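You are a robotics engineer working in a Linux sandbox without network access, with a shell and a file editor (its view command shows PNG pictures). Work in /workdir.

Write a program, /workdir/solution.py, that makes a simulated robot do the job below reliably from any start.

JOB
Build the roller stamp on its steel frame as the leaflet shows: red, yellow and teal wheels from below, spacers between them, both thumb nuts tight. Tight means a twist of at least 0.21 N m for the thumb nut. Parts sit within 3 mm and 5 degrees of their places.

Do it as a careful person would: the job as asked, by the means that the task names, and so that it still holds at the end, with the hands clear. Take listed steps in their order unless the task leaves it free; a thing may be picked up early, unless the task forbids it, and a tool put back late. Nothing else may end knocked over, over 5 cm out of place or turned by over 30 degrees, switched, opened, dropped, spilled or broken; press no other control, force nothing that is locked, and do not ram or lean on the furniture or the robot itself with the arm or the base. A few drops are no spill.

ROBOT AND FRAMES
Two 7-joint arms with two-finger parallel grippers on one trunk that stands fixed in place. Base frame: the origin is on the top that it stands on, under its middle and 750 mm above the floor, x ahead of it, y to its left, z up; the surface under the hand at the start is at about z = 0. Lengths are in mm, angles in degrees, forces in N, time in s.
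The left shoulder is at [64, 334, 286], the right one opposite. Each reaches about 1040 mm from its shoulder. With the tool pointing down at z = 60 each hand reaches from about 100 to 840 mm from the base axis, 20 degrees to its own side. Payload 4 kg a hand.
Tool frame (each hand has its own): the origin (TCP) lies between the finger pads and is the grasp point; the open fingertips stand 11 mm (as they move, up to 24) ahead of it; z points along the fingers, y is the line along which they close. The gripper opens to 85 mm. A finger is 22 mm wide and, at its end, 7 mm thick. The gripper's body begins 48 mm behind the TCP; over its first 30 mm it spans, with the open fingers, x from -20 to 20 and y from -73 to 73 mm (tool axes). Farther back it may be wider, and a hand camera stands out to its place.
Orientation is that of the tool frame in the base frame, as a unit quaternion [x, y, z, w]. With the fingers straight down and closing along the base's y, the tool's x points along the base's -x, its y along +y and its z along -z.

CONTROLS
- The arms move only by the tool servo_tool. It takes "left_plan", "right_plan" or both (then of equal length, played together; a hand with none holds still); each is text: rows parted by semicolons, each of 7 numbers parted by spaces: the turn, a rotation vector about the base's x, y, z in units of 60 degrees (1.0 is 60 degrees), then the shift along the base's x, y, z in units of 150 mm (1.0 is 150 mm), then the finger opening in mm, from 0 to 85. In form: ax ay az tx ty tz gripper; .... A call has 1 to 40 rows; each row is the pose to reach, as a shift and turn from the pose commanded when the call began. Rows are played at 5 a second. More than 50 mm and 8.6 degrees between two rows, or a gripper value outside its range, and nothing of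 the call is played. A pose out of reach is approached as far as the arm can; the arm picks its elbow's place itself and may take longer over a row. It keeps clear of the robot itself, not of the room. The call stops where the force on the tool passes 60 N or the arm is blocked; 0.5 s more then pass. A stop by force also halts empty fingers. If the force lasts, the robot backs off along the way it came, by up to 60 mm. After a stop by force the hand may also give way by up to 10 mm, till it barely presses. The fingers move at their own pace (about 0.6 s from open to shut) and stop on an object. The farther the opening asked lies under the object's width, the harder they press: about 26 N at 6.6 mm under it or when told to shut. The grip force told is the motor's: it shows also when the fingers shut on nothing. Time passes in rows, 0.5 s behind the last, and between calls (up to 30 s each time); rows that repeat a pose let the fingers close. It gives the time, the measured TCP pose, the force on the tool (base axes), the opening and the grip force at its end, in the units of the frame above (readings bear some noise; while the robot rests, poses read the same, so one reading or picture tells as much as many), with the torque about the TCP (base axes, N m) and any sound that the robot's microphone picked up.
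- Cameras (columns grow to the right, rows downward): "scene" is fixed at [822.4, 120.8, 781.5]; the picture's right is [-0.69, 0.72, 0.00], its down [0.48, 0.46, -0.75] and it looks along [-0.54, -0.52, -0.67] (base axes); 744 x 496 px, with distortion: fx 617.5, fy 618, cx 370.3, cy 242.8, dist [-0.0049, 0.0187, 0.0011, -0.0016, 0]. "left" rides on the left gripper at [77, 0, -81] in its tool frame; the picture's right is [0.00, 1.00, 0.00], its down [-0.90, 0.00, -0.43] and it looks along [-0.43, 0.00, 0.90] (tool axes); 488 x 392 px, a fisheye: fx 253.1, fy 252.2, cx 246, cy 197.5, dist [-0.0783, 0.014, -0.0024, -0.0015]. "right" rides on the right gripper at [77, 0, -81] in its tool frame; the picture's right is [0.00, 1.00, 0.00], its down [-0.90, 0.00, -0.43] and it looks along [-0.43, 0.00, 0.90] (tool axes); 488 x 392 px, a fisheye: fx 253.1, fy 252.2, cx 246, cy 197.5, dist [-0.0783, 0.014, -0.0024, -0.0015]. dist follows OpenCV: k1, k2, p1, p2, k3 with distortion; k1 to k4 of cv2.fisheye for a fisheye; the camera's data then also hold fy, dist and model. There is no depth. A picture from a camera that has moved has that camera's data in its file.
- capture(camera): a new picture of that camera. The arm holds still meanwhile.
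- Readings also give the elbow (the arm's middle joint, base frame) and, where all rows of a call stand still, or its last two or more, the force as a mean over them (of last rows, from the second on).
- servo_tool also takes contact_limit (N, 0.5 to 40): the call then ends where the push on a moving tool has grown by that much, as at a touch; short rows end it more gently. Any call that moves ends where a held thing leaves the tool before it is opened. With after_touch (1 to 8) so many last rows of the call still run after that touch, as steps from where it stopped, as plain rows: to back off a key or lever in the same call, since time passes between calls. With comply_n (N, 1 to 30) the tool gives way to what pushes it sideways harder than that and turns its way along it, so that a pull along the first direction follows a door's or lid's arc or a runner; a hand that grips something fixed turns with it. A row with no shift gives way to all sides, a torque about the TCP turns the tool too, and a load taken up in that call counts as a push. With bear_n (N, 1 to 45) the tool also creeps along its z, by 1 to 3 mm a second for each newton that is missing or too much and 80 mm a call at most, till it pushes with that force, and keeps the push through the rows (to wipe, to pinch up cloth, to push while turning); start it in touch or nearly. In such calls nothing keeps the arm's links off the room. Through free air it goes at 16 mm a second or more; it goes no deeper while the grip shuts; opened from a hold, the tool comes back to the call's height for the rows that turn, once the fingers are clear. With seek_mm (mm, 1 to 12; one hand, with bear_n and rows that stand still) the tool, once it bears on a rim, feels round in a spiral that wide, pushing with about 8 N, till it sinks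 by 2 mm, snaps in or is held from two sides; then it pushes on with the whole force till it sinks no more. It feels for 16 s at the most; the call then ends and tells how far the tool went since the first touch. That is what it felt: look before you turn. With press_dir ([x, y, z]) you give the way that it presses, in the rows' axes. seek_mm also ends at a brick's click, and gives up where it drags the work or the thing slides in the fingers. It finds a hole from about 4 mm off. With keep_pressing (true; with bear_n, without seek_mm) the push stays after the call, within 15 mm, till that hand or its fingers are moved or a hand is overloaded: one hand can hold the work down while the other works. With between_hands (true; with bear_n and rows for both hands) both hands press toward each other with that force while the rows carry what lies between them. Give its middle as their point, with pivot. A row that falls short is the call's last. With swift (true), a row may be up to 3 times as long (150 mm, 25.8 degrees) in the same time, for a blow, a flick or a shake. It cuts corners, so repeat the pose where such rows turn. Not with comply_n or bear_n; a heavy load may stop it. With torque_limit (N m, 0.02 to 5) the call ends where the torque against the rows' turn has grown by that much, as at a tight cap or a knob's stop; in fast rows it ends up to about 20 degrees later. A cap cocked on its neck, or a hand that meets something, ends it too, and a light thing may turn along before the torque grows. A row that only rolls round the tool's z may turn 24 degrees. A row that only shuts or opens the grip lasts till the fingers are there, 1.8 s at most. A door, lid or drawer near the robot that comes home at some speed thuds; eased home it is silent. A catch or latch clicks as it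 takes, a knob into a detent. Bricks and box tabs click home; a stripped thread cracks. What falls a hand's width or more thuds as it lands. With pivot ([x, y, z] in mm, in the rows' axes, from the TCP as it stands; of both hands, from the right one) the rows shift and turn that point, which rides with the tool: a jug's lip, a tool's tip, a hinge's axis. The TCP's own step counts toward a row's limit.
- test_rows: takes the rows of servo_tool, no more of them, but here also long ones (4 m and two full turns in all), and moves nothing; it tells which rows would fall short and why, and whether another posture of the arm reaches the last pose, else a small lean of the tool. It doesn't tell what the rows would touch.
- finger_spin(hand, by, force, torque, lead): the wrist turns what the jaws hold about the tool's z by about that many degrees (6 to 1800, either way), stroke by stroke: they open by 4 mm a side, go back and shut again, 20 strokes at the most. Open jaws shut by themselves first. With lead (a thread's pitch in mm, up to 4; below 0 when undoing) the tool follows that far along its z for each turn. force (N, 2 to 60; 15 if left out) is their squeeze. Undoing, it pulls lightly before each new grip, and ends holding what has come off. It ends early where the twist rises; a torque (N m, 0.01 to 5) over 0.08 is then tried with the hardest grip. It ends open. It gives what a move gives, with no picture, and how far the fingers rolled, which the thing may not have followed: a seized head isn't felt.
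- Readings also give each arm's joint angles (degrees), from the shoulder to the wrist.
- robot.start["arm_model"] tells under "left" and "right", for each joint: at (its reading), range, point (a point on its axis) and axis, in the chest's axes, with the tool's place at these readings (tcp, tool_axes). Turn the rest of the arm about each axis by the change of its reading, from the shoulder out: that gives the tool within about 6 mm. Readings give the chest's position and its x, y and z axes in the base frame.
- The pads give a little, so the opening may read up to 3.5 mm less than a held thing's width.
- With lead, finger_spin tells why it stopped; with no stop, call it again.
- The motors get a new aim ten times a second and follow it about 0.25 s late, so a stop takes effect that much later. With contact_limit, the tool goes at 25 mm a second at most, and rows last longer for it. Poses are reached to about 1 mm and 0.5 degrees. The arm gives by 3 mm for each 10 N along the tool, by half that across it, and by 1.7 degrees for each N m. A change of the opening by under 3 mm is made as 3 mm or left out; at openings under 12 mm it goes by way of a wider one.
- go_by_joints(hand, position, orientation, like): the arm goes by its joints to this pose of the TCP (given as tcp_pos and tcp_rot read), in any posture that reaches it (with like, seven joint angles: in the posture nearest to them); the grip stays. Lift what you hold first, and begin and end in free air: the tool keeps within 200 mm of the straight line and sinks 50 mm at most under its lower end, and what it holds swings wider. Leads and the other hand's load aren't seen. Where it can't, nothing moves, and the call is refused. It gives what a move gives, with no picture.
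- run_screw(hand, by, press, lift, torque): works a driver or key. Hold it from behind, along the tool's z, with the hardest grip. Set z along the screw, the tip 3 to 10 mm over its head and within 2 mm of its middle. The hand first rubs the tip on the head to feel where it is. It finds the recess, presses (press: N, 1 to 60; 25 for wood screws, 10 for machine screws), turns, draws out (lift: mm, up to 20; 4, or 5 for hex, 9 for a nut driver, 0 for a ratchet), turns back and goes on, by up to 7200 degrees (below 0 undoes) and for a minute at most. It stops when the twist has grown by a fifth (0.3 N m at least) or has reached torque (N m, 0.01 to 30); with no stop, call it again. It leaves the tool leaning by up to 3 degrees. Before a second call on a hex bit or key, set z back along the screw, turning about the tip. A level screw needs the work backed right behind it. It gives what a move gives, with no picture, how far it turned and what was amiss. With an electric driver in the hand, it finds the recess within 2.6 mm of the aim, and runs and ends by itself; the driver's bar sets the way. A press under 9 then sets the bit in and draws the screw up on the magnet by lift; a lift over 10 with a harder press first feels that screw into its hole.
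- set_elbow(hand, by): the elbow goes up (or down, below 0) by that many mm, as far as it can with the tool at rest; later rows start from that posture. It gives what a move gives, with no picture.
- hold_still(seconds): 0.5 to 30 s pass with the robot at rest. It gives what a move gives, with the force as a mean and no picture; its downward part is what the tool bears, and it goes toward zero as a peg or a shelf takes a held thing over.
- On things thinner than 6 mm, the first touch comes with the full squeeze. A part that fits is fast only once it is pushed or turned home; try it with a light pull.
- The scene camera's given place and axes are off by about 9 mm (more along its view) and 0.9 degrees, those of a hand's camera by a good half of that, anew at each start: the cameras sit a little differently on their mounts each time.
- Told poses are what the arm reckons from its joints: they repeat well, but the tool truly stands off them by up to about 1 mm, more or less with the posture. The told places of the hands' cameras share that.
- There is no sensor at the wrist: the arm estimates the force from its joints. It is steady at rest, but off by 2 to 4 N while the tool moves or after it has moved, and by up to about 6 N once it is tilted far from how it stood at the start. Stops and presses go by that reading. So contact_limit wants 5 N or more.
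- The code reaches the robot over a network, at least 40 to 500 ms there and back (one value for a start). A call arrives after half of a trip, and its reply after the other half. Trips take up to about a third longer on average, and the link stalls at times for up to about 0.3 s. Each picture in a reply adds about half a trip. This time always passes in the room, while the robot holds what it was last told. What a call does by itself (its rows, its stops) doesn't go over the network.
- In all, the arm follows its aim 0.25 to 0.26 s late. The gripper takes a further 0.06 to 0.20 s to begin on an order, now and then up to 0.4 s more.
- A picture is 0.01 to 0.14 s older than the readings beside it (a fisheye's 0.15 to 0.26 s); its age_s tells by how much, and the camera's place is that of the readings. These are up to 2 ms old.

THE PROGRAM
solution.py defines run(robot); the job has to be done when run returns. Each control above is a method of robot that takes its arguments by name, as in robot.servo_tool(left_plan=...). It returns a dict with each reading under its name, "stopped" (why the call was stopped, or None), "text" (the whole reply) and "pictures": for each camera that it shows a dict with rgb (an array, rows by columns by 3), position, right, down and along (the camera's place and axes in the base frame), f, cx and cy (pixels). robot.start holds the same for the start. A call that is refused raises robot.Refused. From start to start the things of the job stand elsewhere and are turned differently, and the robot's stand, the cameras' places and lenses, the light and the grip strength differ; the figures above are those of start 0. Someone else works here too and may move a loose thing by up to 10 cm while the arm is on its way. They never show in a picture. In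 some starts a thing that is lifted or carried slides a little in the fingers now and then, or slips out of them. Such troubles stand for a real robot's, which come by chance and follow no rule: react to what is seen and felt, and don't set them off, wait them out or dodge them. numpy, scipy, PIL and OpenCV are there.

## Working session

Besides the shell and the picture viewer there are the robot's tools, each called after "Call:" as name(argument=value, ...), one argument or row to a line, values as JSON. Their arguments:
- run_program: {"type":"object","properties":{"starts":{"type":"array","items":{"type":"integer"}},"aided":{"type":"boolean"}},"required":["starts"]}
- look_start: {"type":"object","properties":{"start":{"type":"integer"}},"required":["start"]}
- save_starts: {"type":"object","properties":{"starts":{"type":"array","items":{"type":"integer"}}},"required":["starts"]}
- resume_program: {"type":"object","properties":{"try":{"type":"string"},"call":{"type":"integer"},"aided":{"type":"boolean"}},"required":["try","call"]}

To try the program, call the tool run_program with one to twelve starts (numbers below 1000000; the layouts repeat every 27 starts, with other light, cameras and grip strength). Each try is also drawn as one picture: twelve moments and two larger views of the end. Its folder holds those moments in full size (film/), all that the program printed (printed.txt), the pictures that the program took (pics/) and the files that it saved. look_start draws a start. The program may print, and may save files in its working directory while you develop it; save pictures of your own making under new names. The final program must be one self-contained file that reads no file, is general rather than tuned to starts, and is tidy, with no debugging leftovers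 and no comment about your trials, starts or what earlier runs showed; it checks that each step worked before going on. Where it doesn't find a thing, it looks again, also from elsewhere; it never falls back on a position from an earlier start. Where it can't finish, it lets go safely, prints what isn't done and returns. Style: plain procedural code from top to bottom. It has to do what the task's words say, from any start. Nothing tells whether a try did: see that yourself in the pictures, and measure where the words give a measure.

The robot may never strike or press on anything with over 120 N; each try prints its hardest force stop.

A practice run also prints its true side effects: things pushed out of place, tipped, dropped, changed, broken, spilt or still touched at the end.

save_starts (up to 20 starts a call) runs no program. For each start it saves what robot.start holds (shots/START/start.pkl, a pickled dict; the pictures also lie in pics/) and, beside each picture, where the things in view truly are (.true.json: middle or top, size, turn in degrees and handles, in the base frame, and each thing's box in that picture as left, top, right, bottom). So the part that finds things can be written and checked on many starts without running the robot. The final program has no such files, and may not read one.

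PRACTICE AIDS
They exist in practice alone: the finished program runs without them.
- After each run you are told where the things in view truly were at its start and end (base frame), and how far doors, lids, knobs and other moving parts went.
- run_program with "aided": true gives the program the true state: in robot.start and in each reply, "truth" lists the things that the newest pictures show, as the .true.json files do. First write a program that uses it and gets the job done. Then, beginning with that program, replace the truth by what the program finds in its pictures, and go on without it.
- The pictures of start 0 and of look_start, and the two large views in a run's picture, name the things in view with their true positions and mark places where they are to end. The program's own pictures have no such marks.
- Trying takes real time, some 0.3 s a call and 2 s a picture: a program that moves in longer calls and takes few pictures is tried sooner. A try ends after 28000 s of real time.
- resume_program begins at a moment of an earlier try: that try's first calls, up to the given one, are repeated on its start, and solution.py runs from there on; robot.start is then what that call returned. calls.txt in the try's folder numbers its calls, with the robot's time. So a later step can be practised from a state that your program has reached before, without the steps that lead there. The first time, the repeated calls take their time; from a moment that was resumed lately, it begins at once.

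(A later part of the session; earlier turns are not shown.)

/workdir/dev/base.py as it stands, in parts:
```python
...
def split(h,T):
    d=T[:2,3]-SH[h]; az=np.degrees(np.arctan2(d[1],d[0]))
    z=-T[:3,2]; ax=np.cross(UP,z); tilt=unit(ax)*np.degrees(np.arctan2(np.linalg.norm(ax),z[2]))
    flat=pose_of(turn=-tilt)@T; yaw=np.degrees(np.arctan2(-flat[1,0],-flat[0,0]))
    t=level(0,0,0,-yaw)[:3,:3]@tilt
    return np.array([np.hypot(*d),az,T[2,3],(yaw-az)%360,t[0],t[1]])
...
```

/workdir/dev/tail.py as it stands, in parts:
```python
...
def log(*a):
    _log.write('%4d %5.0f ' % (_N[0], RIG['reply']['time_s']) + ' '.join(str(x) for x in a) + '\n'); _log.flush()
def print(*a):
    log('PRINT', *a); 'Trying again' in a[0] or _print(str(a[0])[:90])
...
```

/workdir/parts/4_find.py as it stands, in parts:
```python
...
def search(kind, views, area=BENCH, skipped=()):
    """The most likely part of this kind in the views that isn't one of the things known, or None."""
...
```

```bash
cd /workdir; cat parts/5_move.py
```

```text
# ---------------------------------------------------------------- moving the hands

OVERHEAD = 96.0     # the height from which hands and loads pass over all that lies as it should
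RIG = {}            # the robot, its newest reply and view, the height for passing over things, and the building site
HANDS = {hand: {'opening': 85.0, 'held': None, 'grip': None, 'way out': [], 'shunned': []} for hand in SHOULDERS}


class Trouble(Exception):
    """A step went wrong and has to be tried again."""


class Impasse(Exception):
    """A step can't be done."""


def tool_of(hand):
    tool = pose_of(RIG['reply'][hand + '_tcp_pos'])
    tool[:3, :3] = Rotation.from_quat(RIG['reply'][hand + '_tcp_rot']).as_matrix()
    return tool


def width_of(hand):
    return RIG['reply'][hand + '_width']


def down(place, yaw, lean=0.0):
    """A tool pose with the fingers down; leaning raises the camera and points the fingers to its side."""
    return level(*place, yaw) @ pose_of(turn=(0, 180 + lean, 0))


def control(name, **arguments):
    """Runs a control of the robot and gives the reason for which it stopped, if any."""
    try:
        RIG['reply'] = getattr(RIG['robot'], name)(**arguments)
    except RIG['robot'].Refused as refusal:
        raise Trouble(f'the robot refused a move ({refusal})')
    for hand, state in HANDS.items():
        if state['held'] is not None:
            state['held']['pose'] = tool_of(hand) @ inverse(state['grip'])
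    return RIG['reply']['stopped']


def look(hand):
    picture = RIG['robot'].capture(camera=hand)['pictures'][hand]
    RIG['view'] = view_of(picture, hand, tool_of(hand), min(85, max(width_of(hand), 0)))
    return RIG['view']


def plan_of(hand, poses):
    """The rows that take a hand through the poses, as the argument of a control."""
    start, turn, rows = tool_of(hand), np.zeros(3), []
    for pose in poses:
        short = turn_between(start, pose)
        turn = min((short, short - 360 * unit(short)), key=lambda option: np.linalg.norm(option - turn))
        rows.append((*turn / 60, *(pose - start)[:3, 3] / 150, HANDS[hand]['opening']))
    return {hand + '_plan': ';'.join(' '.join(f'{number:.5f}' for number in row) for row in rows)}


def play(hand, poses, **limit):
    """Runs a hand through the poses, and tells whether a touch ended that early where a limit is given."""
    state = HANDS[hand]
    for first in range(0, len(poses), 24):
        stopped = control('servo_tool', **plan_of(hand, poses[first:first + 24]), **limit)
        if state['held'] is not None and ('left the tool' in (stopped or '') or width_of(hand) < 3):
            forget(state['held'])
            state['held'] = None
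            raise Trouble('a part slipped out of the fingers')
        if stopped and limit:
            return True
        if stopped:
            raise Trouble(f'the {hand} arm was stopped')
    shift, turn = offset_of(tool_of(hand), poses[-1])
    short = shift > 6 or turn > 4
    if short and not limit:
        state['shunned'].append(poses[-1])
        raise Trouble(f'the {hand} arm fell short of its aim')
    return short


def set_fingers(hand, opening):
    HANDS[hand]['opening'] = opening
    play(hand, [tool_of(hand)])


def glide(hand, goal, step=30.0, **limit):
    """Moves a hand straight to a pose."""
    start = tool_of(hand)
    shift, turn = offset_of(start, goal)
    shares = np.linspace(0, 1, int(max(shift / step, turn / 7)) + 2)[1:]
    poses = [turned(shifted(start, s * (goal - start)[:3, 3]), s * turn_between(start, goal)) for s in shares]
    return play(hand, poses + [goal] * (not limit), **limit)


def settle(hand, goal):
    """Brings a hand onto a pose as closely as the arm can."""
    for _ in range(3):
        shift, turn = offset_of(tool_of(hand), goal)
        if shift > 0.35 or turn > 0.4:
            glide(hand, goal)


def feel_to(hand, goal, force):
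    """Moves a hand on gently till it arrives or a second touch halts it; gives the distance that is left."""
    left = offset_of(tool_of(hand), goal)[0]
    while glide(hand, goal, step=5, contact_limit=force):
        before, left = left, offset_of(tool_of(hand), goal)[0]
        if left < 1 or before - left < 3:
            return left
    return 0.0


def reach_to(hand, goal):
    """Moves a hand gently to a pose to which the way should be free."""
    if feel_to(hand, goal, 8) > 2:
        HANDS[hand]['shunned'].append(goal)
        raise Trouble(f'the {hand} hand met something on its way')


def forearm_of(bearing, distance, height):
    """The forearm's axes with the elbow up, for a wrist at this place about the shoulder."""
    span = np.hypot(distance, height)
    bend = np.arccos(np.clip((span ** 2 + FOREARM ** 2 - UPPER_ARM ** 2) / (2 * span * FOREARM), -1, 1))
    pitch = 90 + np.degrees(bend - np.arctan2(height, distance))
    return level(*(distance * heading(bearing) + height * UP), bearing) @ pose_of(turn=(0, pitch, 0))


def posture_of(hand, tool):
    """Bearing, distance and height of the wrist about the shoulder, and the wrist's roll, flex and spin."""
    x, y, height = carried(tool, (0, 0, -WRIST)) - SHOULDERS[hand]
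    place = np.degrees(np.arctan2(y, x)), np.hypot(x, y), height
    turn = forearm_of(*place)[:3, :3].T @ tool[:3, :3]
    roll, flex, spin = np.degrees([np.arctan2(turn[1, 2], turn[0, 2]), np.arccos(np.clip(turn[2, 2], -1, 1)),
                                   np.arctan2(turn[2, 1], -turn[2, 0])])
    if abs(roll) > 90:
        roll, flex, spin = wrapped(roll + 180), -flex, spin + 180
    return np.array([*place, roll, flex, spin % 360])


def tool_at(hand, posture):
    roll, flex, spin = posture[3:]
    wrist = shifted(forearm_of(*posture[:3]), SHOULDERS[hand]) @ level(0, 0, 0, roll) @ pose_of(turn=(0, flex, 0))
    return wrist @ level(0, 0, WRIST, spin)


def ease_of(hand, tool):
    """How far a pose is inside the arm's limits: below 0 it is out of reach, and 1 is as good as any."""
    bearing, distance, height, roll, flex, spin = posture_of(hand, tool)
    span, side = np.hypot(distance, height), 1 if hand == 'right' else -1
    inward, across = side * bearing, side * tool[1, 3] - (470 if hand == 'left' else 90)
    ease = min(1, (span - 250) / 25, (726 - span) / 40, (75 - abs(roll)) / 40, (flex - 6) / 8, (110 - flex) / 15,
               (158 - abs(spin - 180)) / 40, (104 - inward) / 15, (125 + inward) / 15, -across / 40)
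    if ease <= 0 or any(np.all(np.less(offset_of(tool, pose), (20, 12))) for pose in HANDS[hand]['shunned']):
        return min(ease, 0)
    obstacles = FIXTURES + RIGHT_ELBOW_ROOM * (hand == 'left')
    return min(ease, (clearance(carried(tool, hand_skin(56)[::3]), obstacles) - 12) / 35)


def strain_of(ease):
    return 1 - ease + 2 * (1 - ease) ** 4


def bulk_of(hand):
    """Points on a hand and on what it holds, in the tool's axes."""
    state = HANDS[hand]
    if state['held'] is None:
        return hand_skin(int(np.clip(width_of(hand), 0, 85)))
    return np.concatenate([hand_skin(int(width_of(hand))), skin_at(state['held'], inverse(state['grip']))])


def aloft(tool, bulk):
    """The pose, raised if need be till these points of the hand pass over everything."""
    return raised(tool, max(0, RIG['overhead'] - carried(tool, bulk)[:, 2].min()))


def rise(hand):
    while HANDS[hand]['way out']:
        glide(hand, HANDS[hand]['way out'].pop(), step=5)
    goal = aloft(tool_of(hand), bulk_of(hand))
    if offset_of(tool_of(hand), goal)[0] > 2:
        glide(hand, goal, step=20)


def path_to(hand, goal):
    """Poses that lead a raised hand round its shoulder and past the fixtures to a goal, or to the air above it."""
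    bulk, poses = bulk_of(hand), [tool_of(hand)]
    start, end = posture_of(hand, poses[0]), posture_of(hand, aloft(goal, bulk))
    spin = 180 + RIG['reply'][hand + '_joint angles'][6] * (1 if hand == 'left' else -1)
    start[5] = spin + wrapped(start[5] - spin)
    bulge = np.outer(np.sin(np.linspace(0, np.pi, 25)) ** 2, (0, 1, 0, 0, 0, 0)) ** 0.25
    routes = [np.linspace(start, end, 25) + bow * bulge for bow in (0, -50, 50, -100, 100)]
    route = max(routes, key=lambda route: min(25, *(clearance(carried(tool_at(hand, posture), bulk[::3]), FIXTURES)
                                                    for posture in route)))
    postures = np.concatenate([np.linspace(a, b, 10, endpoint=False) for a, b in zip(route, route[1:])] + [route[-1:]])
    path = [aloft(tool_at(hand, posture), bulk) for posture in postures]
    for pose, after in zip(path, path[1:]):
        shift, turn = offset_of(poses[-1], after)
        if shift > 38 or turn > 7:
            poses.append(pose)
    return poses[1:] + path[-1:]


def swing(hand, goal):
    """Takes a hand over everything to a goal, and keeps the right elbow from sinking toward the leaflet."""
    rise(hand)
    poses = path_to(hand, goal)
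    outward = hand == 'right' and posture_of(hand, poses[-1])[0] < -65
    for leg in filter(None, (poses[:-8], poses[-8:]) if outward else (poses,)):
        play(hand, leg + leg[-1:] * 2)
        if outward and RIG['reply']['right_elbow'][2] < 540 and abs(RIG['reply']['right_joint angles'][2]) > 25:
            control('set_elbow', hand=hand, by=200)


def within_reach(hand, tool, bulk):
    """Asks the robot whether it can get to this pose and raise the bulk from there; if not, the pose is shunned."""
    poses = path_to(hand, tool)[::-2][::-1] + [tool, aloft(tool, bulk)]
    try:
        reached = 'fall short' not in RIG['robot'].test_rows(**plan_of(hand, poses))['text']
    except RIG['robot'].Refused:
        return True
    if not reached:
        HANDS[hand]['shunned'].append(tool)
    return reached


def other_than(hand):
    return 'left' if hand == 'right' else 'right'


def rest_pose(hand):
    return down((400, 400, 250), 170) if hand == 'left' else down((250, -730, 260), 100)


def unwind(hand):
    """Takes an empty hand to its place of rest by the joints if its elbow has wandered round."""
    high, goal = raised(aloft(tool_of(hand), bulk_of(hand)), 90), rest_pose(hand)
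    if abs(RIG['reply'][hand + '_joint angles'][2]) < 50 or ease_of(hand, high) <= 0:
        return
    bearing, *_, flex, spin = posture_of(hand, goal)
    side = 1 if hand == 'right' else -1
    with suppress(Trouble):
        glide(hand, high)
        control('go_by_joints', hand=hand, position=goal[:3, 3].tolist(),
                orientation=Rotation.from_matrix(goal[:3, :3]).as_quat().tolist(),
                like=[side * bearing, 20, 0, 90, 0, flex, side * (180 - spin)])


def park(hand):
    rise(hand)
    unwind(hand)
    if offset_of(tool_of(hand), rest_pose(hand))[0] > 20:
        swing(hand, rest_pose(hand))


def make_ready(hand, opening):
    """Gives one hand the table to itself, raised and with its fingers at this opening."""
    park(other_than(hand))
    rise(hand)
    unwind(hand)
    set_fingers(hand, opening)


# ---------------------------------------------------------------- looking over the table

TOUR = {'left': [((240, -110), 0, 320), ((230, -130), 90, 280), ((210, -130), 180, 320), ((240, -300), 170, 260)],
        'right': [((240, -620), 0, 320), ((240, -620), 90, 280), ((220, -620), 180, 320), ((270, -350), 180, 260),
                  ((270, -350), 90, 300)]}


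def over(point, yaw, height, slant=0.14):
    """The tool's pose from which its camera looks down on a point, from this height and with this slant."""
    return down(np.array([*point[:2], height - 81]) + (76 - slant * height) * heading(yaw), yaw)


def views_from(hand, tools):
    make_ready(hand, 85)
    views = []
    for tool in tools:
        swing(hand, tool)
        views.append(look(hand))
    return views


def survey(round_number=0):
    """Looks over the whole bench with both hands, each round from other sides, and takes stock."""
    views = []
    for hand, stops in TOUR.items():
        tools = [over(point, yaw + 35 * round_number, height - 25 * round_number) for point, yaw, height in stops]
        views += views_from(hand, [tool for tool in tools if ease_of(hand, tool) > 0])
    if len(BOARDS) < 2:
        find_boards(views)
    take_stock(views)
    calibrate(BOARDS + [thing for thing in THINGS if thing.get('flat')], views, (4, 3, 3, 2, 2, 1.3, 1.3))


def look_around(point):
    """Looks at a place from three sides and takes stock there."""
    sides = [over(point, yaw, 235, 0.33) for yaw in range(0, 360, 15)]
    options = {hand: [tool for tool in sides if ease_of(hand, tool) > 0.4] for hand in HANDS}
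    hand = max(('right', 'left'), key=lambda hand: min(len(options[hand]), 9))
    tools = sorted(options[hand], key=lambda tool: posture_of(hand, tool)[5])
    if len(tools) < 3 or len(BOARDS) < 2:
        return survey()
    take_stock(views_from(hand, [tools[int(share * len(tools))] for share in (0.15, 0.5, 0.85)]))
```

```bash
cd /workdir; grep -n "" runs/044_start138/log.txt | awk -F: '{ $1=""; print }' | awk '$1>=333 && $1<=349' | cut -c1-260; sed -n '333,350p' runs/044_start138/calls.txt | cut -c1-200; ls runs/044_start138 | head -30; cat dev/lg; cat dev/see.py
```

```text
  334   536   took True 48.1 [ 0.4  0.  -0.1]
  336   539   firm 0.84 m 0.09 / 0.63
  336   539   grip True [ 4.3 -0.  13.8] [ 0. 21.  0.] 
  339   542   firm 0.25 m 0.48 / 0.48
  339   542   grip True [0.1 0.1 0. ] [-0.  0. -0.] 
  339   542   follow False 2 frame [ 323.5 -344.9   -0. ] yaw 89.7 tilt 0.0 q 0.65 m 0.54 n 838  
  339   542 PRINT Trying again  the cheek plate or the frame is not to be seen
  339   542 PUT right [ 149. -107.   20.] 87
  341   547   firm 0.19 m 0.51 / 0.48
  341   547   grip True [0.1 0.  0. ] [0. 0. 0.] 
  347   556   follow True 2 cheek plate [ 148.7 -110.4   20. ] yaw 87.3 tilt 0.0 q 0.92 m 0.77 n 396  
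  347   556 AROUND [ 296. -375.  150.]
333 534.4 s capture
334 536.3 s servo_tool
335 539.4 s servo_tool
336 539.5 s capture
337 541.0 s servo_tool
338 542.4 s servo_tool
339 542.5 s capture
340 547.4 s servo_tool
341 547.4 s capture
342 548.8 s servo_tool
343 553.0 s servo_tool
344 554.1 s servo_tool
345 554.2 s capture
346 556.2 s servo_tool
347 556.2 s capture
348 558.4 s servo_tool
349 559.9 s servo_tool
350 565.0 s go_by_joints
calls.txt
film
film.png
log.txt
pics
printed.txt
solution.py
state_000.pkl
state_004.pkl
state_006.pkl
state_008.pkl
state_010.pkl
state_014.pkl
state_016.pkl
state_019.pkl
state_021.pkl
state_023.pkl
state_030.pkl
state_034.pkl
state_040.pkl
state_043.pkl
state_047.pkl
state_049.pkl
state_056.pkl
state_061.pkl
state_064.pkl
state_067.pkl
state_069.pkl
state_078.pkl
state_080.pkl
#!/bin/bash
# dev/lg run [from] [to] : compact log
awk -v a=${2:-0} -v b=${3:-99999} '$1+0>=a && $1+0<=b' runs/$1/log.txt | grep -v "follow True [3-9]" | sed -e 's/ stopped in row \([0-9]*\) ([a-z]* hand): touch.*/ touch \1/; s/  */ /g; s/ dyaw 0.0//; s/ tilt 0\/0//; s/ tilt 0.0//; s/\[ /[/g; s/ Q \[[^]]*\]//; s/servo_tool //; s/contact_limit/cl/' | cut -c1-${4:-170}
exec(open('/workdir/dev/off.py').read())
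# see.py size cols run:n:kind[,kind][:raw] ...   (state as of the following dump, so the fit's result shows)
ims=[]
for a in sys.argv[3:]:
    run,n,kinds,*o=a.split(':'); run='runs/'+run; n=int(n)
    ns=sorted(int(p.split('_')[-1][:-4]) for p in glob.glob(run+'/state_*.pkl'))
    restore(run,[k for k in ns if k>n][0] if 'next' in o else n); v=viewat(run,n)
    its=[t for k in kinds.split(',') for t in THINGS if k and k in t['kind']]
    if len(its)>1 and 'all' not in o: its=[min(its,key=lambda t:apart(t['pose'],camera_of(v)))]
    ims.append(draw(v,its,4,600) if its and 'full' not in o else draw(v,its,2))
sheet(ims,int(sys.argv[2]),int(sys.argv[1]))
```

```bash
cd /workdir; python3 dev/see.py 640 3 044_start138:333:plate,frame:full:all 044_start138:336:plate,frame:full:all:next 044_start138:339:plate,frame:full:all:next 044_start138:341:plate,frame:full:all 044_start138:315:plate,frame:full:all 044_start138:345:plate:full:all; ls runs/044_start138/film; ls runs/044_start138/pics | sed -n '90,130p'
```

```text
00_0s.png
01_43s.png
02_86s.png
03_134s.png
04_191s.png
05_267s.png
06_332s.png
07_465s.png
08_644s.png
09_948s.png
10_1075s.png
11_1280s.png
201_right.png
207_right.json
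207_right.png
210_right.json
210_right.png
213_right.json
213_right.png
216_right.json
216_right.png
218_right.json
218_right.png
227_right.json
227_right.png
229_right.json
229_right.png
234_right.json
234_right.png
240_right.json
240_right.png
244_right.json
244_right.png
247_right.json
247_right.png
249_right.json
249_right.png
262_right.json
262_right.png
264_right.json
264_right.png
271_right.json
271_right.png
273_right.json
273_right.png
276_right.json
276_right.png
279_right.json
279_right.png
281_right.json
281_right.png
288_right.json
288_right.png
```

View /workdir/dev/m1.png

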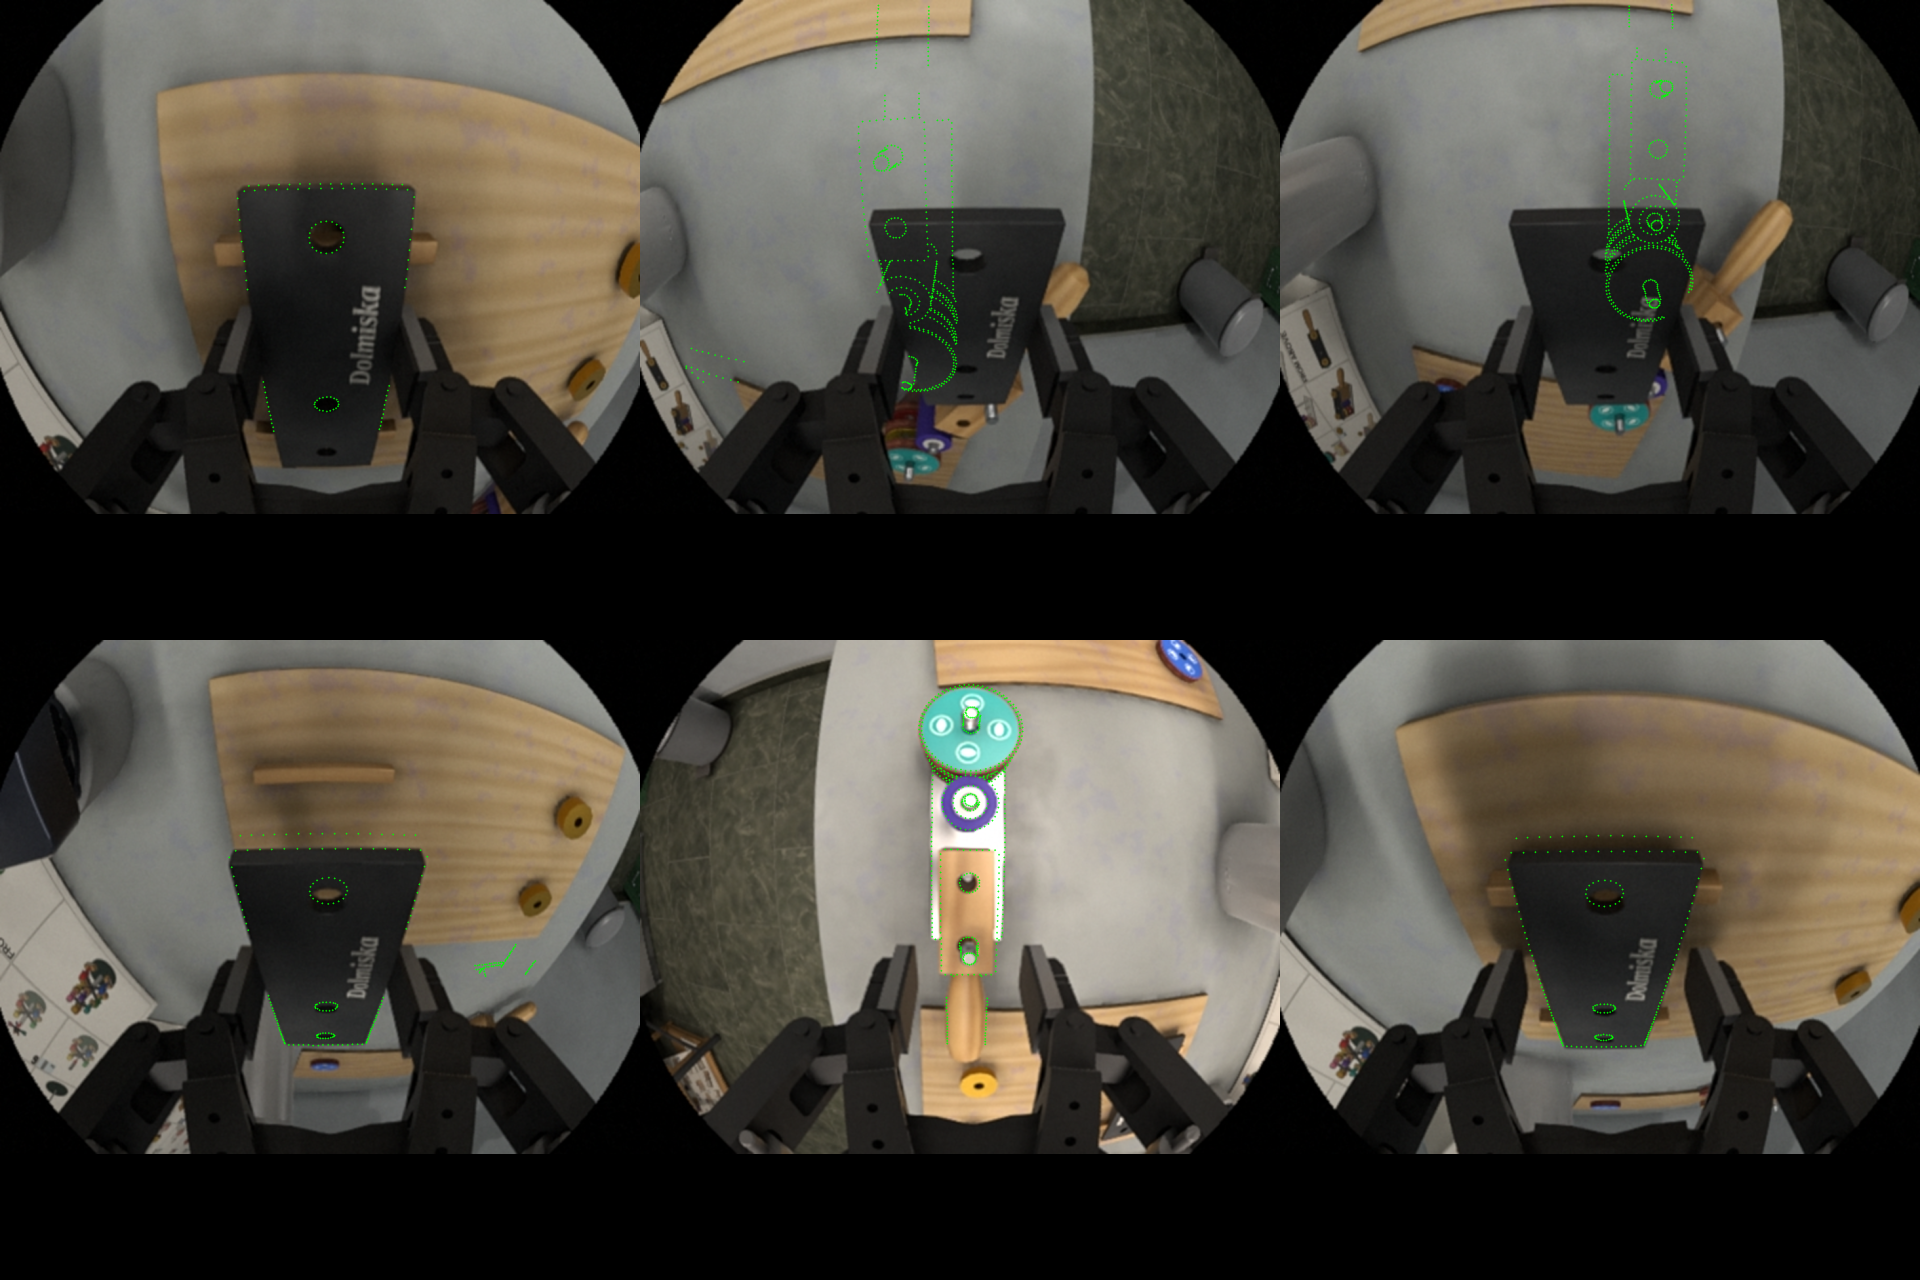

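```bash
cd /workdir; cat > dev/t27.py <<'E'
import glob,re,collections
out=collections.defaultdict(list); cnt=collections.Counter()
for f in sorted(glob.glob('runs/0[2-4]*/log.txt')):
    kind=None
    for l in open(f):
        m=re.search(r'TAKE (.*?) (left|right) cost',l)
        if m: kind=m.group(1).split()[-1]
        if 'took True' in l: cnt[kind]+=1
        m=re.search(r'grip (True|False) \[(.*?)\] \[(.*?)\]',l)
        if m and 'TAKE' not in l:
            a=[float(x) for x in m.group(2).split()]; b=[float(x) for x in m.group(3).split()]
            if max(map(abs,a))>2.5 or max(map(abs,b))>3: out[kind].append((f.split('/')[1],l.split()[0],a,b))
for k,v in out.items():
    print(k,cnt[k],len(v))
    for r in v: print('   ',r)
E
python3 dev/t27.py; sed -n 1,140p parts/6_plan.py
```

```text
roller 154 3
    ('020_start9', '211', [-3.1, 0.0, 4.2], [0.0, 0.8, -0.0])
    ('020_start9', '274', [-2.4, 0.0, 3.5], [-0.0, -7.3, 0.0])
    ('020_start9', '300', [-2.0, 0.0, 3.1], [-0.0, 1.2, 0.0])
frame 149 21
    ('021_start3', '42', [-14.9, 0.0, 8.3], [-0.0, -10.4, 0.0])
    ('022_start1', '43', [-14.3, 0.0, 4.5], [-0.0, -10.8, 0.0])
    ('022_start10', '37', [7.2, 0.0, 5.0], [0.0, 7.1, 0.0])
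    ('024_start12', '42', [9.6, -0.0, 3.9], [-0.0, 8.6, -0.0])
    ('024_start4', '76', [10.6, 0.0, 4.7], [0.0, 11.3, 0.0])
    ('024_start8', '63', [9.5, 0.0, 2.0], [0.0, 12.1, -0.0])
    ('025_start41', '43', [1.7, 0.0, 2.9], [-0.0, 4.2, 0.0])
    ('026_start47', '40', [2.0, 0.0, 2.4], [-0.0, 3.6, -0.0])
    ('029_start56', '45', [3.3, -0.0, 3.9], [-0.0, 2.5, -0.0])
    ('029_start61', '110', [0.6, -0.0, 2.9], [0.0, 2.1, 0.0])
    ('030_start67', '73', [3.4, -0.0, 2.5], [0.0, 4.4, -0.0])
    ('032_start94', '44', [5.1, -0.1, 9.1], [0.0, 7.6, 0.0])
    ('038_start117', '47', [1.7, -0.0, 3.1], [0.0, 3.0, -0.0])
    ('043_start121', '47', [2.0, -0.0, 2.6], [0.0, 2.7, -0.0])
    ('043_start122', '44', [3.0, 0.0, 0.2], [0.0, 3.1, 0.0])
    ('043_start129', '81', [3.4, -0.1, 4.2], [-0.0, 4.8, -0.0])
    ('044_start121', '47', [3.1, -0.0, 5.2], [-0.0, 4.7, 0.0])
    ('044_start122', '45', [2.9, 0.0, -0.3], [0.0, 3.2, 0.0])
    ('044_start135', '44', [-0.1, 0.0, 5.0], [-0.0, 1.6, 0.0])
    ('044_start137', '46', [5.4, 0.0, 7.2], [-0.0, 8.1, -0.0])
    ('044_start140', '66', [3.0, 0.0, 10.3], [-0.0, 7.9, 0.0])
handle 261 10
    ('021_start9', '331', [-2.9, -0.0, 3.2], [-0.0, -0.2, -0.0])
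    ('022_start5', '42', [3.0, -0.0, -3.3], [-0.0, 1.5, -0.0])
    ('024_start13', '287', [1.1, -0.0, 3.3], [-0.0, 1.6, -0.0])
    ('027_start50', '259', [0.7, -0.0, 3.7], [-0.0, 1.3, -0.0])
    ('027_start52', '340', [0.1, 0.0, 5.2], [0.0, 1.7, -0.0])
    ('032_start99', '44', [2.5, -0.0, 8.5], [0.0, 2.2, -0.0])
    ('038_start115', '290', [-0.3, 0.0, 7.9], [0.0, 2.3, 0.0])
    ('038_start116', '289', [-6.1, 0.0, 5.6], [0.0, 1.5, 0.0])
    ('038_start116', '313', [-0.1, 0.0, 6.4], [0.0, -2.0, 0.0])
    ('044_start137', '316', [0.9, 0.0, 3.3], [0.0, -1.5, 0.0])
plate 154 11
    ('024_start13', '320', [-1.9, -0.0, 6.7], [-0.0, -1.4, -0.0])
    ('024_start4', '384', [-1.2, -0.0, 5.9], [0.0, -0.0, -0.0])
    ('025_start28', '285', [0.1, -0.0, 3.9], [0.0, -3.6, -0.0])
    ('025_start36', '281', [-0.1, -0.0, 3.7], [0.0, -4.1, 0.0])
    ('027_start50', '297', [-0.2, -0.0, 3.0], [0.0, -1.0, -0.0])
    ('031_start90', '295', [0.0, 0.0, 4.1], [-0.0, -3.5, 0.0])
    ('038_start113', '309', [0.2, -0.0, 6.8], [0.0, -2.0, 0.0])
    ('038_start114', '336', [0.0, 0.0, 4.2], [-0.0, -2.8, 0.0])
    ('038_start116', '373', [-1.4, -0.0, 6.6], [0.0, 4.5, -0.0])
    ('043_start131', '310', [0.1, -0.0, 2.8], [0.0, -1.6, -0.0])
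    ('044_start138', '336', [4.3, -0.0, 13.8], [0.0, 21.0, 0.0])
nut 290 3
    ('025_start37', '343', [-10.4, 0.0, 13.1], [0.0, -6.8, -0.0])
    ('032_start96', '467', [1.5, 0.0, -2.0], [0.0, -7.1, 0.0])
    ('038_start113', '372', [1.6, 0.0, 2.6], [0.0, -2.7, 0.0])
wheel 471 4
    ('027_start46', '196', [-0.7, 0.0, 6.8], [-0.0, -0.6, -0.0])
    ('029_start61', '459', [-1.3, 0.0, 6.0], [0.0, 3.2, -0.0])
    ('031_start91', '225', [-1.3, -0.0, 4.0], [0.0, -1.6, -0.0])
    ('043_start122', '229', [0.6, 0.0, 7.3], [-0.0, 4.5, -0.0])
spacer 299 4
    ('031_start82', '186', [1.0, -0.0, -4.0], [0.0, 0.3, -0.0])
    ('031_start82', '188', [0.1, -0.0, -3.1], [-0.0, 0.5, 0.0])
    ('031_start89', '258', [0.8, -0.0, -4.3], [-0.0, -1.3, 0.0])
    ('038_start114', '187', [0.7, 0.0, -3.9], [0.0, 0.2, -0.0])
# ---------------------------------------------------------------- choosing grips and places

MILD = (0, 15, -15, 30, -30)        # leans of the hand
STRONG = (0, 10, -10, 20, -20, 30, -30, 40, 55, -35, -45)


def pinches(width, room, places, yaws=(0,), leans=STRONG, turn=(0, 0, 0), thin=False):
    """Grips on upright lines of a part turned so; a place gives the line and the height of the pads' lowest corner."""
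    grips = []
    for rank, place in enumerate(places):
        for yaw, lean in grid(yaws, leans):
            side, beside = 1 if lean >= 0 else -1, 11 * (1 - abs(lean) / 80)
            if thin and abs(lean) > 10:     # the corner itself has to be near the line
                beside = 5 / np.tan(np.radians(2 * abs(lean)))
            corner = level(*place, yaw) @ pose_of((side * beside, 0, 0), (0, 180 + lean, 0))
            grips.append({'pose': inverse(pose_of(turn=turn)) @ corner @ pose_of((side * 11, 0, -finger_reach(width))),
                          'width': width, 'opening': width + room, 'cost': 0.4 * rank + max(lean / 25, -lean / 15)})
    return grips


def ring_pinches(width, thickness, height):
    """Grips across a ring that lies flat or stands on its edge, and on the faces of one that stands."""
    return pinches(width, 18, [(0, 0, height)], thin=True) \
        + pinches(width, 18, [(0, 0, -8)], (90, 270), MILD, ON_ITS_SIDE) \
        + pinches(thickness, 18, [(0, 0, max(-6, width / 2 - 20))], (0, 180), MILD, ON_ITS_SIDE)


def also_shallow(grips):
    """These grips, and as a last resort each of them less deep."""
    return grips + [dict(grip, pose=grip['pose'] @ pose_of((0, 0, -3.5)), cost=grip['cost'] + 2.1) for grip in grips]


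GRIPS = {
    **{colour + ' wheel': also_shallow(ring_pinches(52, 12, -4.5)) for colour in ('red', 'yellow', 'teal')},
    'spacer': also_shallow(ring_pinches(24, 9, -3)),
    'ink roller': pinches(28, 18, [(0, 0, 6.5)]) + pinches(28, 18, [(0, 0, -9)], (90,), MILD, ON_ITS_SIDE),
    'thumb nut': also_shallow(ring_pinches(29, 14, -5) + pinches(29, 18, [(0, 0, -5.5)], turn=UPSIDE_DOWN, thin=True)),
    'cheek plate': pinches(48, 20, [(0, 0, -10), (18, 0, -10), *[(x, 0, -1.7) for x in (0, 18, -18, 34, -34)]],
                           (0, 180), MILD),
    'handle': pinches(28, 20, [(12, 0, 6.5)], (0, 180), MILD)
    + pinches(64, 12, [(0, 0, 11.5)], (90, 270), (55, -35, -45))
    + pinches(54, 14, [(10, 0, -2), (10, 0, 4)], (0, 180), MILD, ON_ITS_SIDE),
    'frame': pinches(8, 18, [(PIN, 0, 44), (PIN, 0, 54)], range(0, 360, 30), MILD),
}
HOLDS = pinches(26, 28, [(123, 0, 18)], leans=(65, 58))     # on the built-in handle, in the frame's axes
SLIDES = pinches(48, 20, [(0, 0, 54), (-12, 0, 54)], (0, 180), MILD)        # across the built-in cheek plate
PUSHES = pinches(0, 0, [(-18, y, z) for y in (0, 8, -8) for z in (1.5, 7)], range(0, 360, 90), (0, 20, -20, 40, -40))
WORKROOM = [box((37, 0, 45), (135, 58, 45))]        # what has to be free around the frame, in its axes


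def room_at(tool, opening, solids):
    """The gap between a hand at this pose and the solids; below 0 also if it meets the table or a board."""
    points = carried(tool, hand_skin(int(opening)))
    low = points[points[:, 2] < RIG['overhead']]
    on_board = np.any([covers(board['pose'], low, 2) for board in BOARDS] + [np.zeros(len(low), bool)], 0)
    if np.any(low[:, 2] < 0.7 + BOARD_TOP * on_board):
        return -1.0
    return clearance(low, solids)


def loaded(grip, part):
    """Points on a hand and on a part in this grip, in the tool's axes."""
    return np.concatenate([hand_skin(grip['width']), skin_at(part, inverse(grip['pose']))])


def ease_with(hand, grip, part, tool):
    """The arm's ease at this pose and with the part lifted from there; the fingers have to point down enough."""
    ease = ease_of(hand, tool) if tool[2, 2] < -0.45 else 0
    return min(ease, ease_of(hand, aloft(tool, loaded(grip, part)))) if ease > 0 else 0


def way_in(grip, part, pose):
    """The shift from which a hand gets at a nut under the stamp's overhangs and out again with it; or None."""
    tool, across = pose @ grip['pose'], unit(np.cross(UP, (pose @ grip['pose'])[:3, 1]))
    if part['kind'] != 'thumb nut' or not BUILT:
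        return 0 * UP
    points = np.concatenate([carried(tool, hand_skin(grip['opening'])), skin_at(part, pose)])
    swept = (points[points[:, 2] < 60] + np.arange(10, 60, 12)[:, None, None] * UP).reshape(-1, 3)
    shifts = [0 * UP] + [length * across + 4 * UP for length in (10, -10, 18, -18, 26, -26)]
    return next((shift for shift in shifts if clearance(swept + shift, solids_of(*known('frame'))) > 3), None)


def cost_to_pick(hand, grip, part, pose, ignored=()):
    """What speaks against taking a part that lies at this pose with this grip; infinite if it can't be done."""
    tool = pose @ grip['pose']
    ease, others = ease_with(hand, grip, part, tool), solids_of(*all_but(part, *ignored))
    if ease <= 0 or room_at(tool, grip['width'], others) < 2:
        return np.inf
    own = placed(form_of(part)['solids'], pose)
    room = min(room_at(tool, grip['opening'], others), room_at(raised(tool, 15), grip['opening'], others),
               4 * room_at(tool, grip['opening'], own))
    if room < 3 or way_in(grip, part, pose) is None:
        return np.inf
    unseen = hidden(skin_at(part, pose)[::4], carried(raised(tool, 25), CAMERA), others).mean()
    return strain_of(ease) + max(0, 1 - room / 14) + max(0, -tool[2, 0]) * 2 + 5 * unseen ** 2


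def release_height(tool, width, part, most):
    """How far above its place a part has to be let go for the hand to stay clear, or None if that is too far."""
    others = solids_of(*all_but(part))
    for height in (0, 1, 2, 4, 6, 9, 12, 15):
        if height <= most and all(room_at(raised(tool, height + up), width + wider, others) > 2.2
                                  for up, wider in ((0, 10), (0, 0), (15, 10))):
            return height
    return None


def cost_to_place(hand, grip, part, pose, most):
    """What speaks against setting a part at this pose with this grip, from so high above it at the most."""
    tool = pose @ grip['pose']
    ease = ease_with(hand, grip, part, tool)
    height = release_height(tool, grip['width'], part, most) if ease > 0 else None
    if height is None:
        return np.inf
    room = room_at(raised(tool, height + 6), grip['width'] + 10, solids_of(*all_but(part)))
    return strain_of(ease) + height / 20 + max(0, 1 - room / 8) + max(0, -tool[2, 0]) * 2


def cheapest(cost_of, pose, part):
    """The lowest cost among the poses in which a part looks as it does at this one, and that pose."""
    return min(((cost_of(pose @ twin), pose @ twin) for twin in form_of(part)['twins']), key=lambda pair: pair[0])


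def ways_to_pick(part, pose, ignored=()):
    """Yields each hand and grip that can take a part at this pose, the simplest grips first."""
    for grip in sorted(GRIPS[part['kind']], key=lambda grip: grip['cost']):
        for hand in ('right', 'left'):
            cost, start = cheapest(lambda twin: cost_to_pick(hand, grip, part, twin, ignored), pose, part)
            if cost < np.inf:
                yield {'hand': hand, 'grip': grip, 'start': start, 'cost': grip['cost'] + cost}


def best_move(part, picks, goal, most):
    """Of the ways to pick a part, the best that can also set it at the goal, or None."""
    best = {'cost': np.inf}
    for pick in picks:
        if pick['grip']['cost'] + 0.5 >= best['cost']:
            break
        if pick['cost'] < best['cost']:
            cost, end = cheapest(lambda twin: cost_to_place(pick['hand'], pick['grip'], part, twin, most), goal, part)
```

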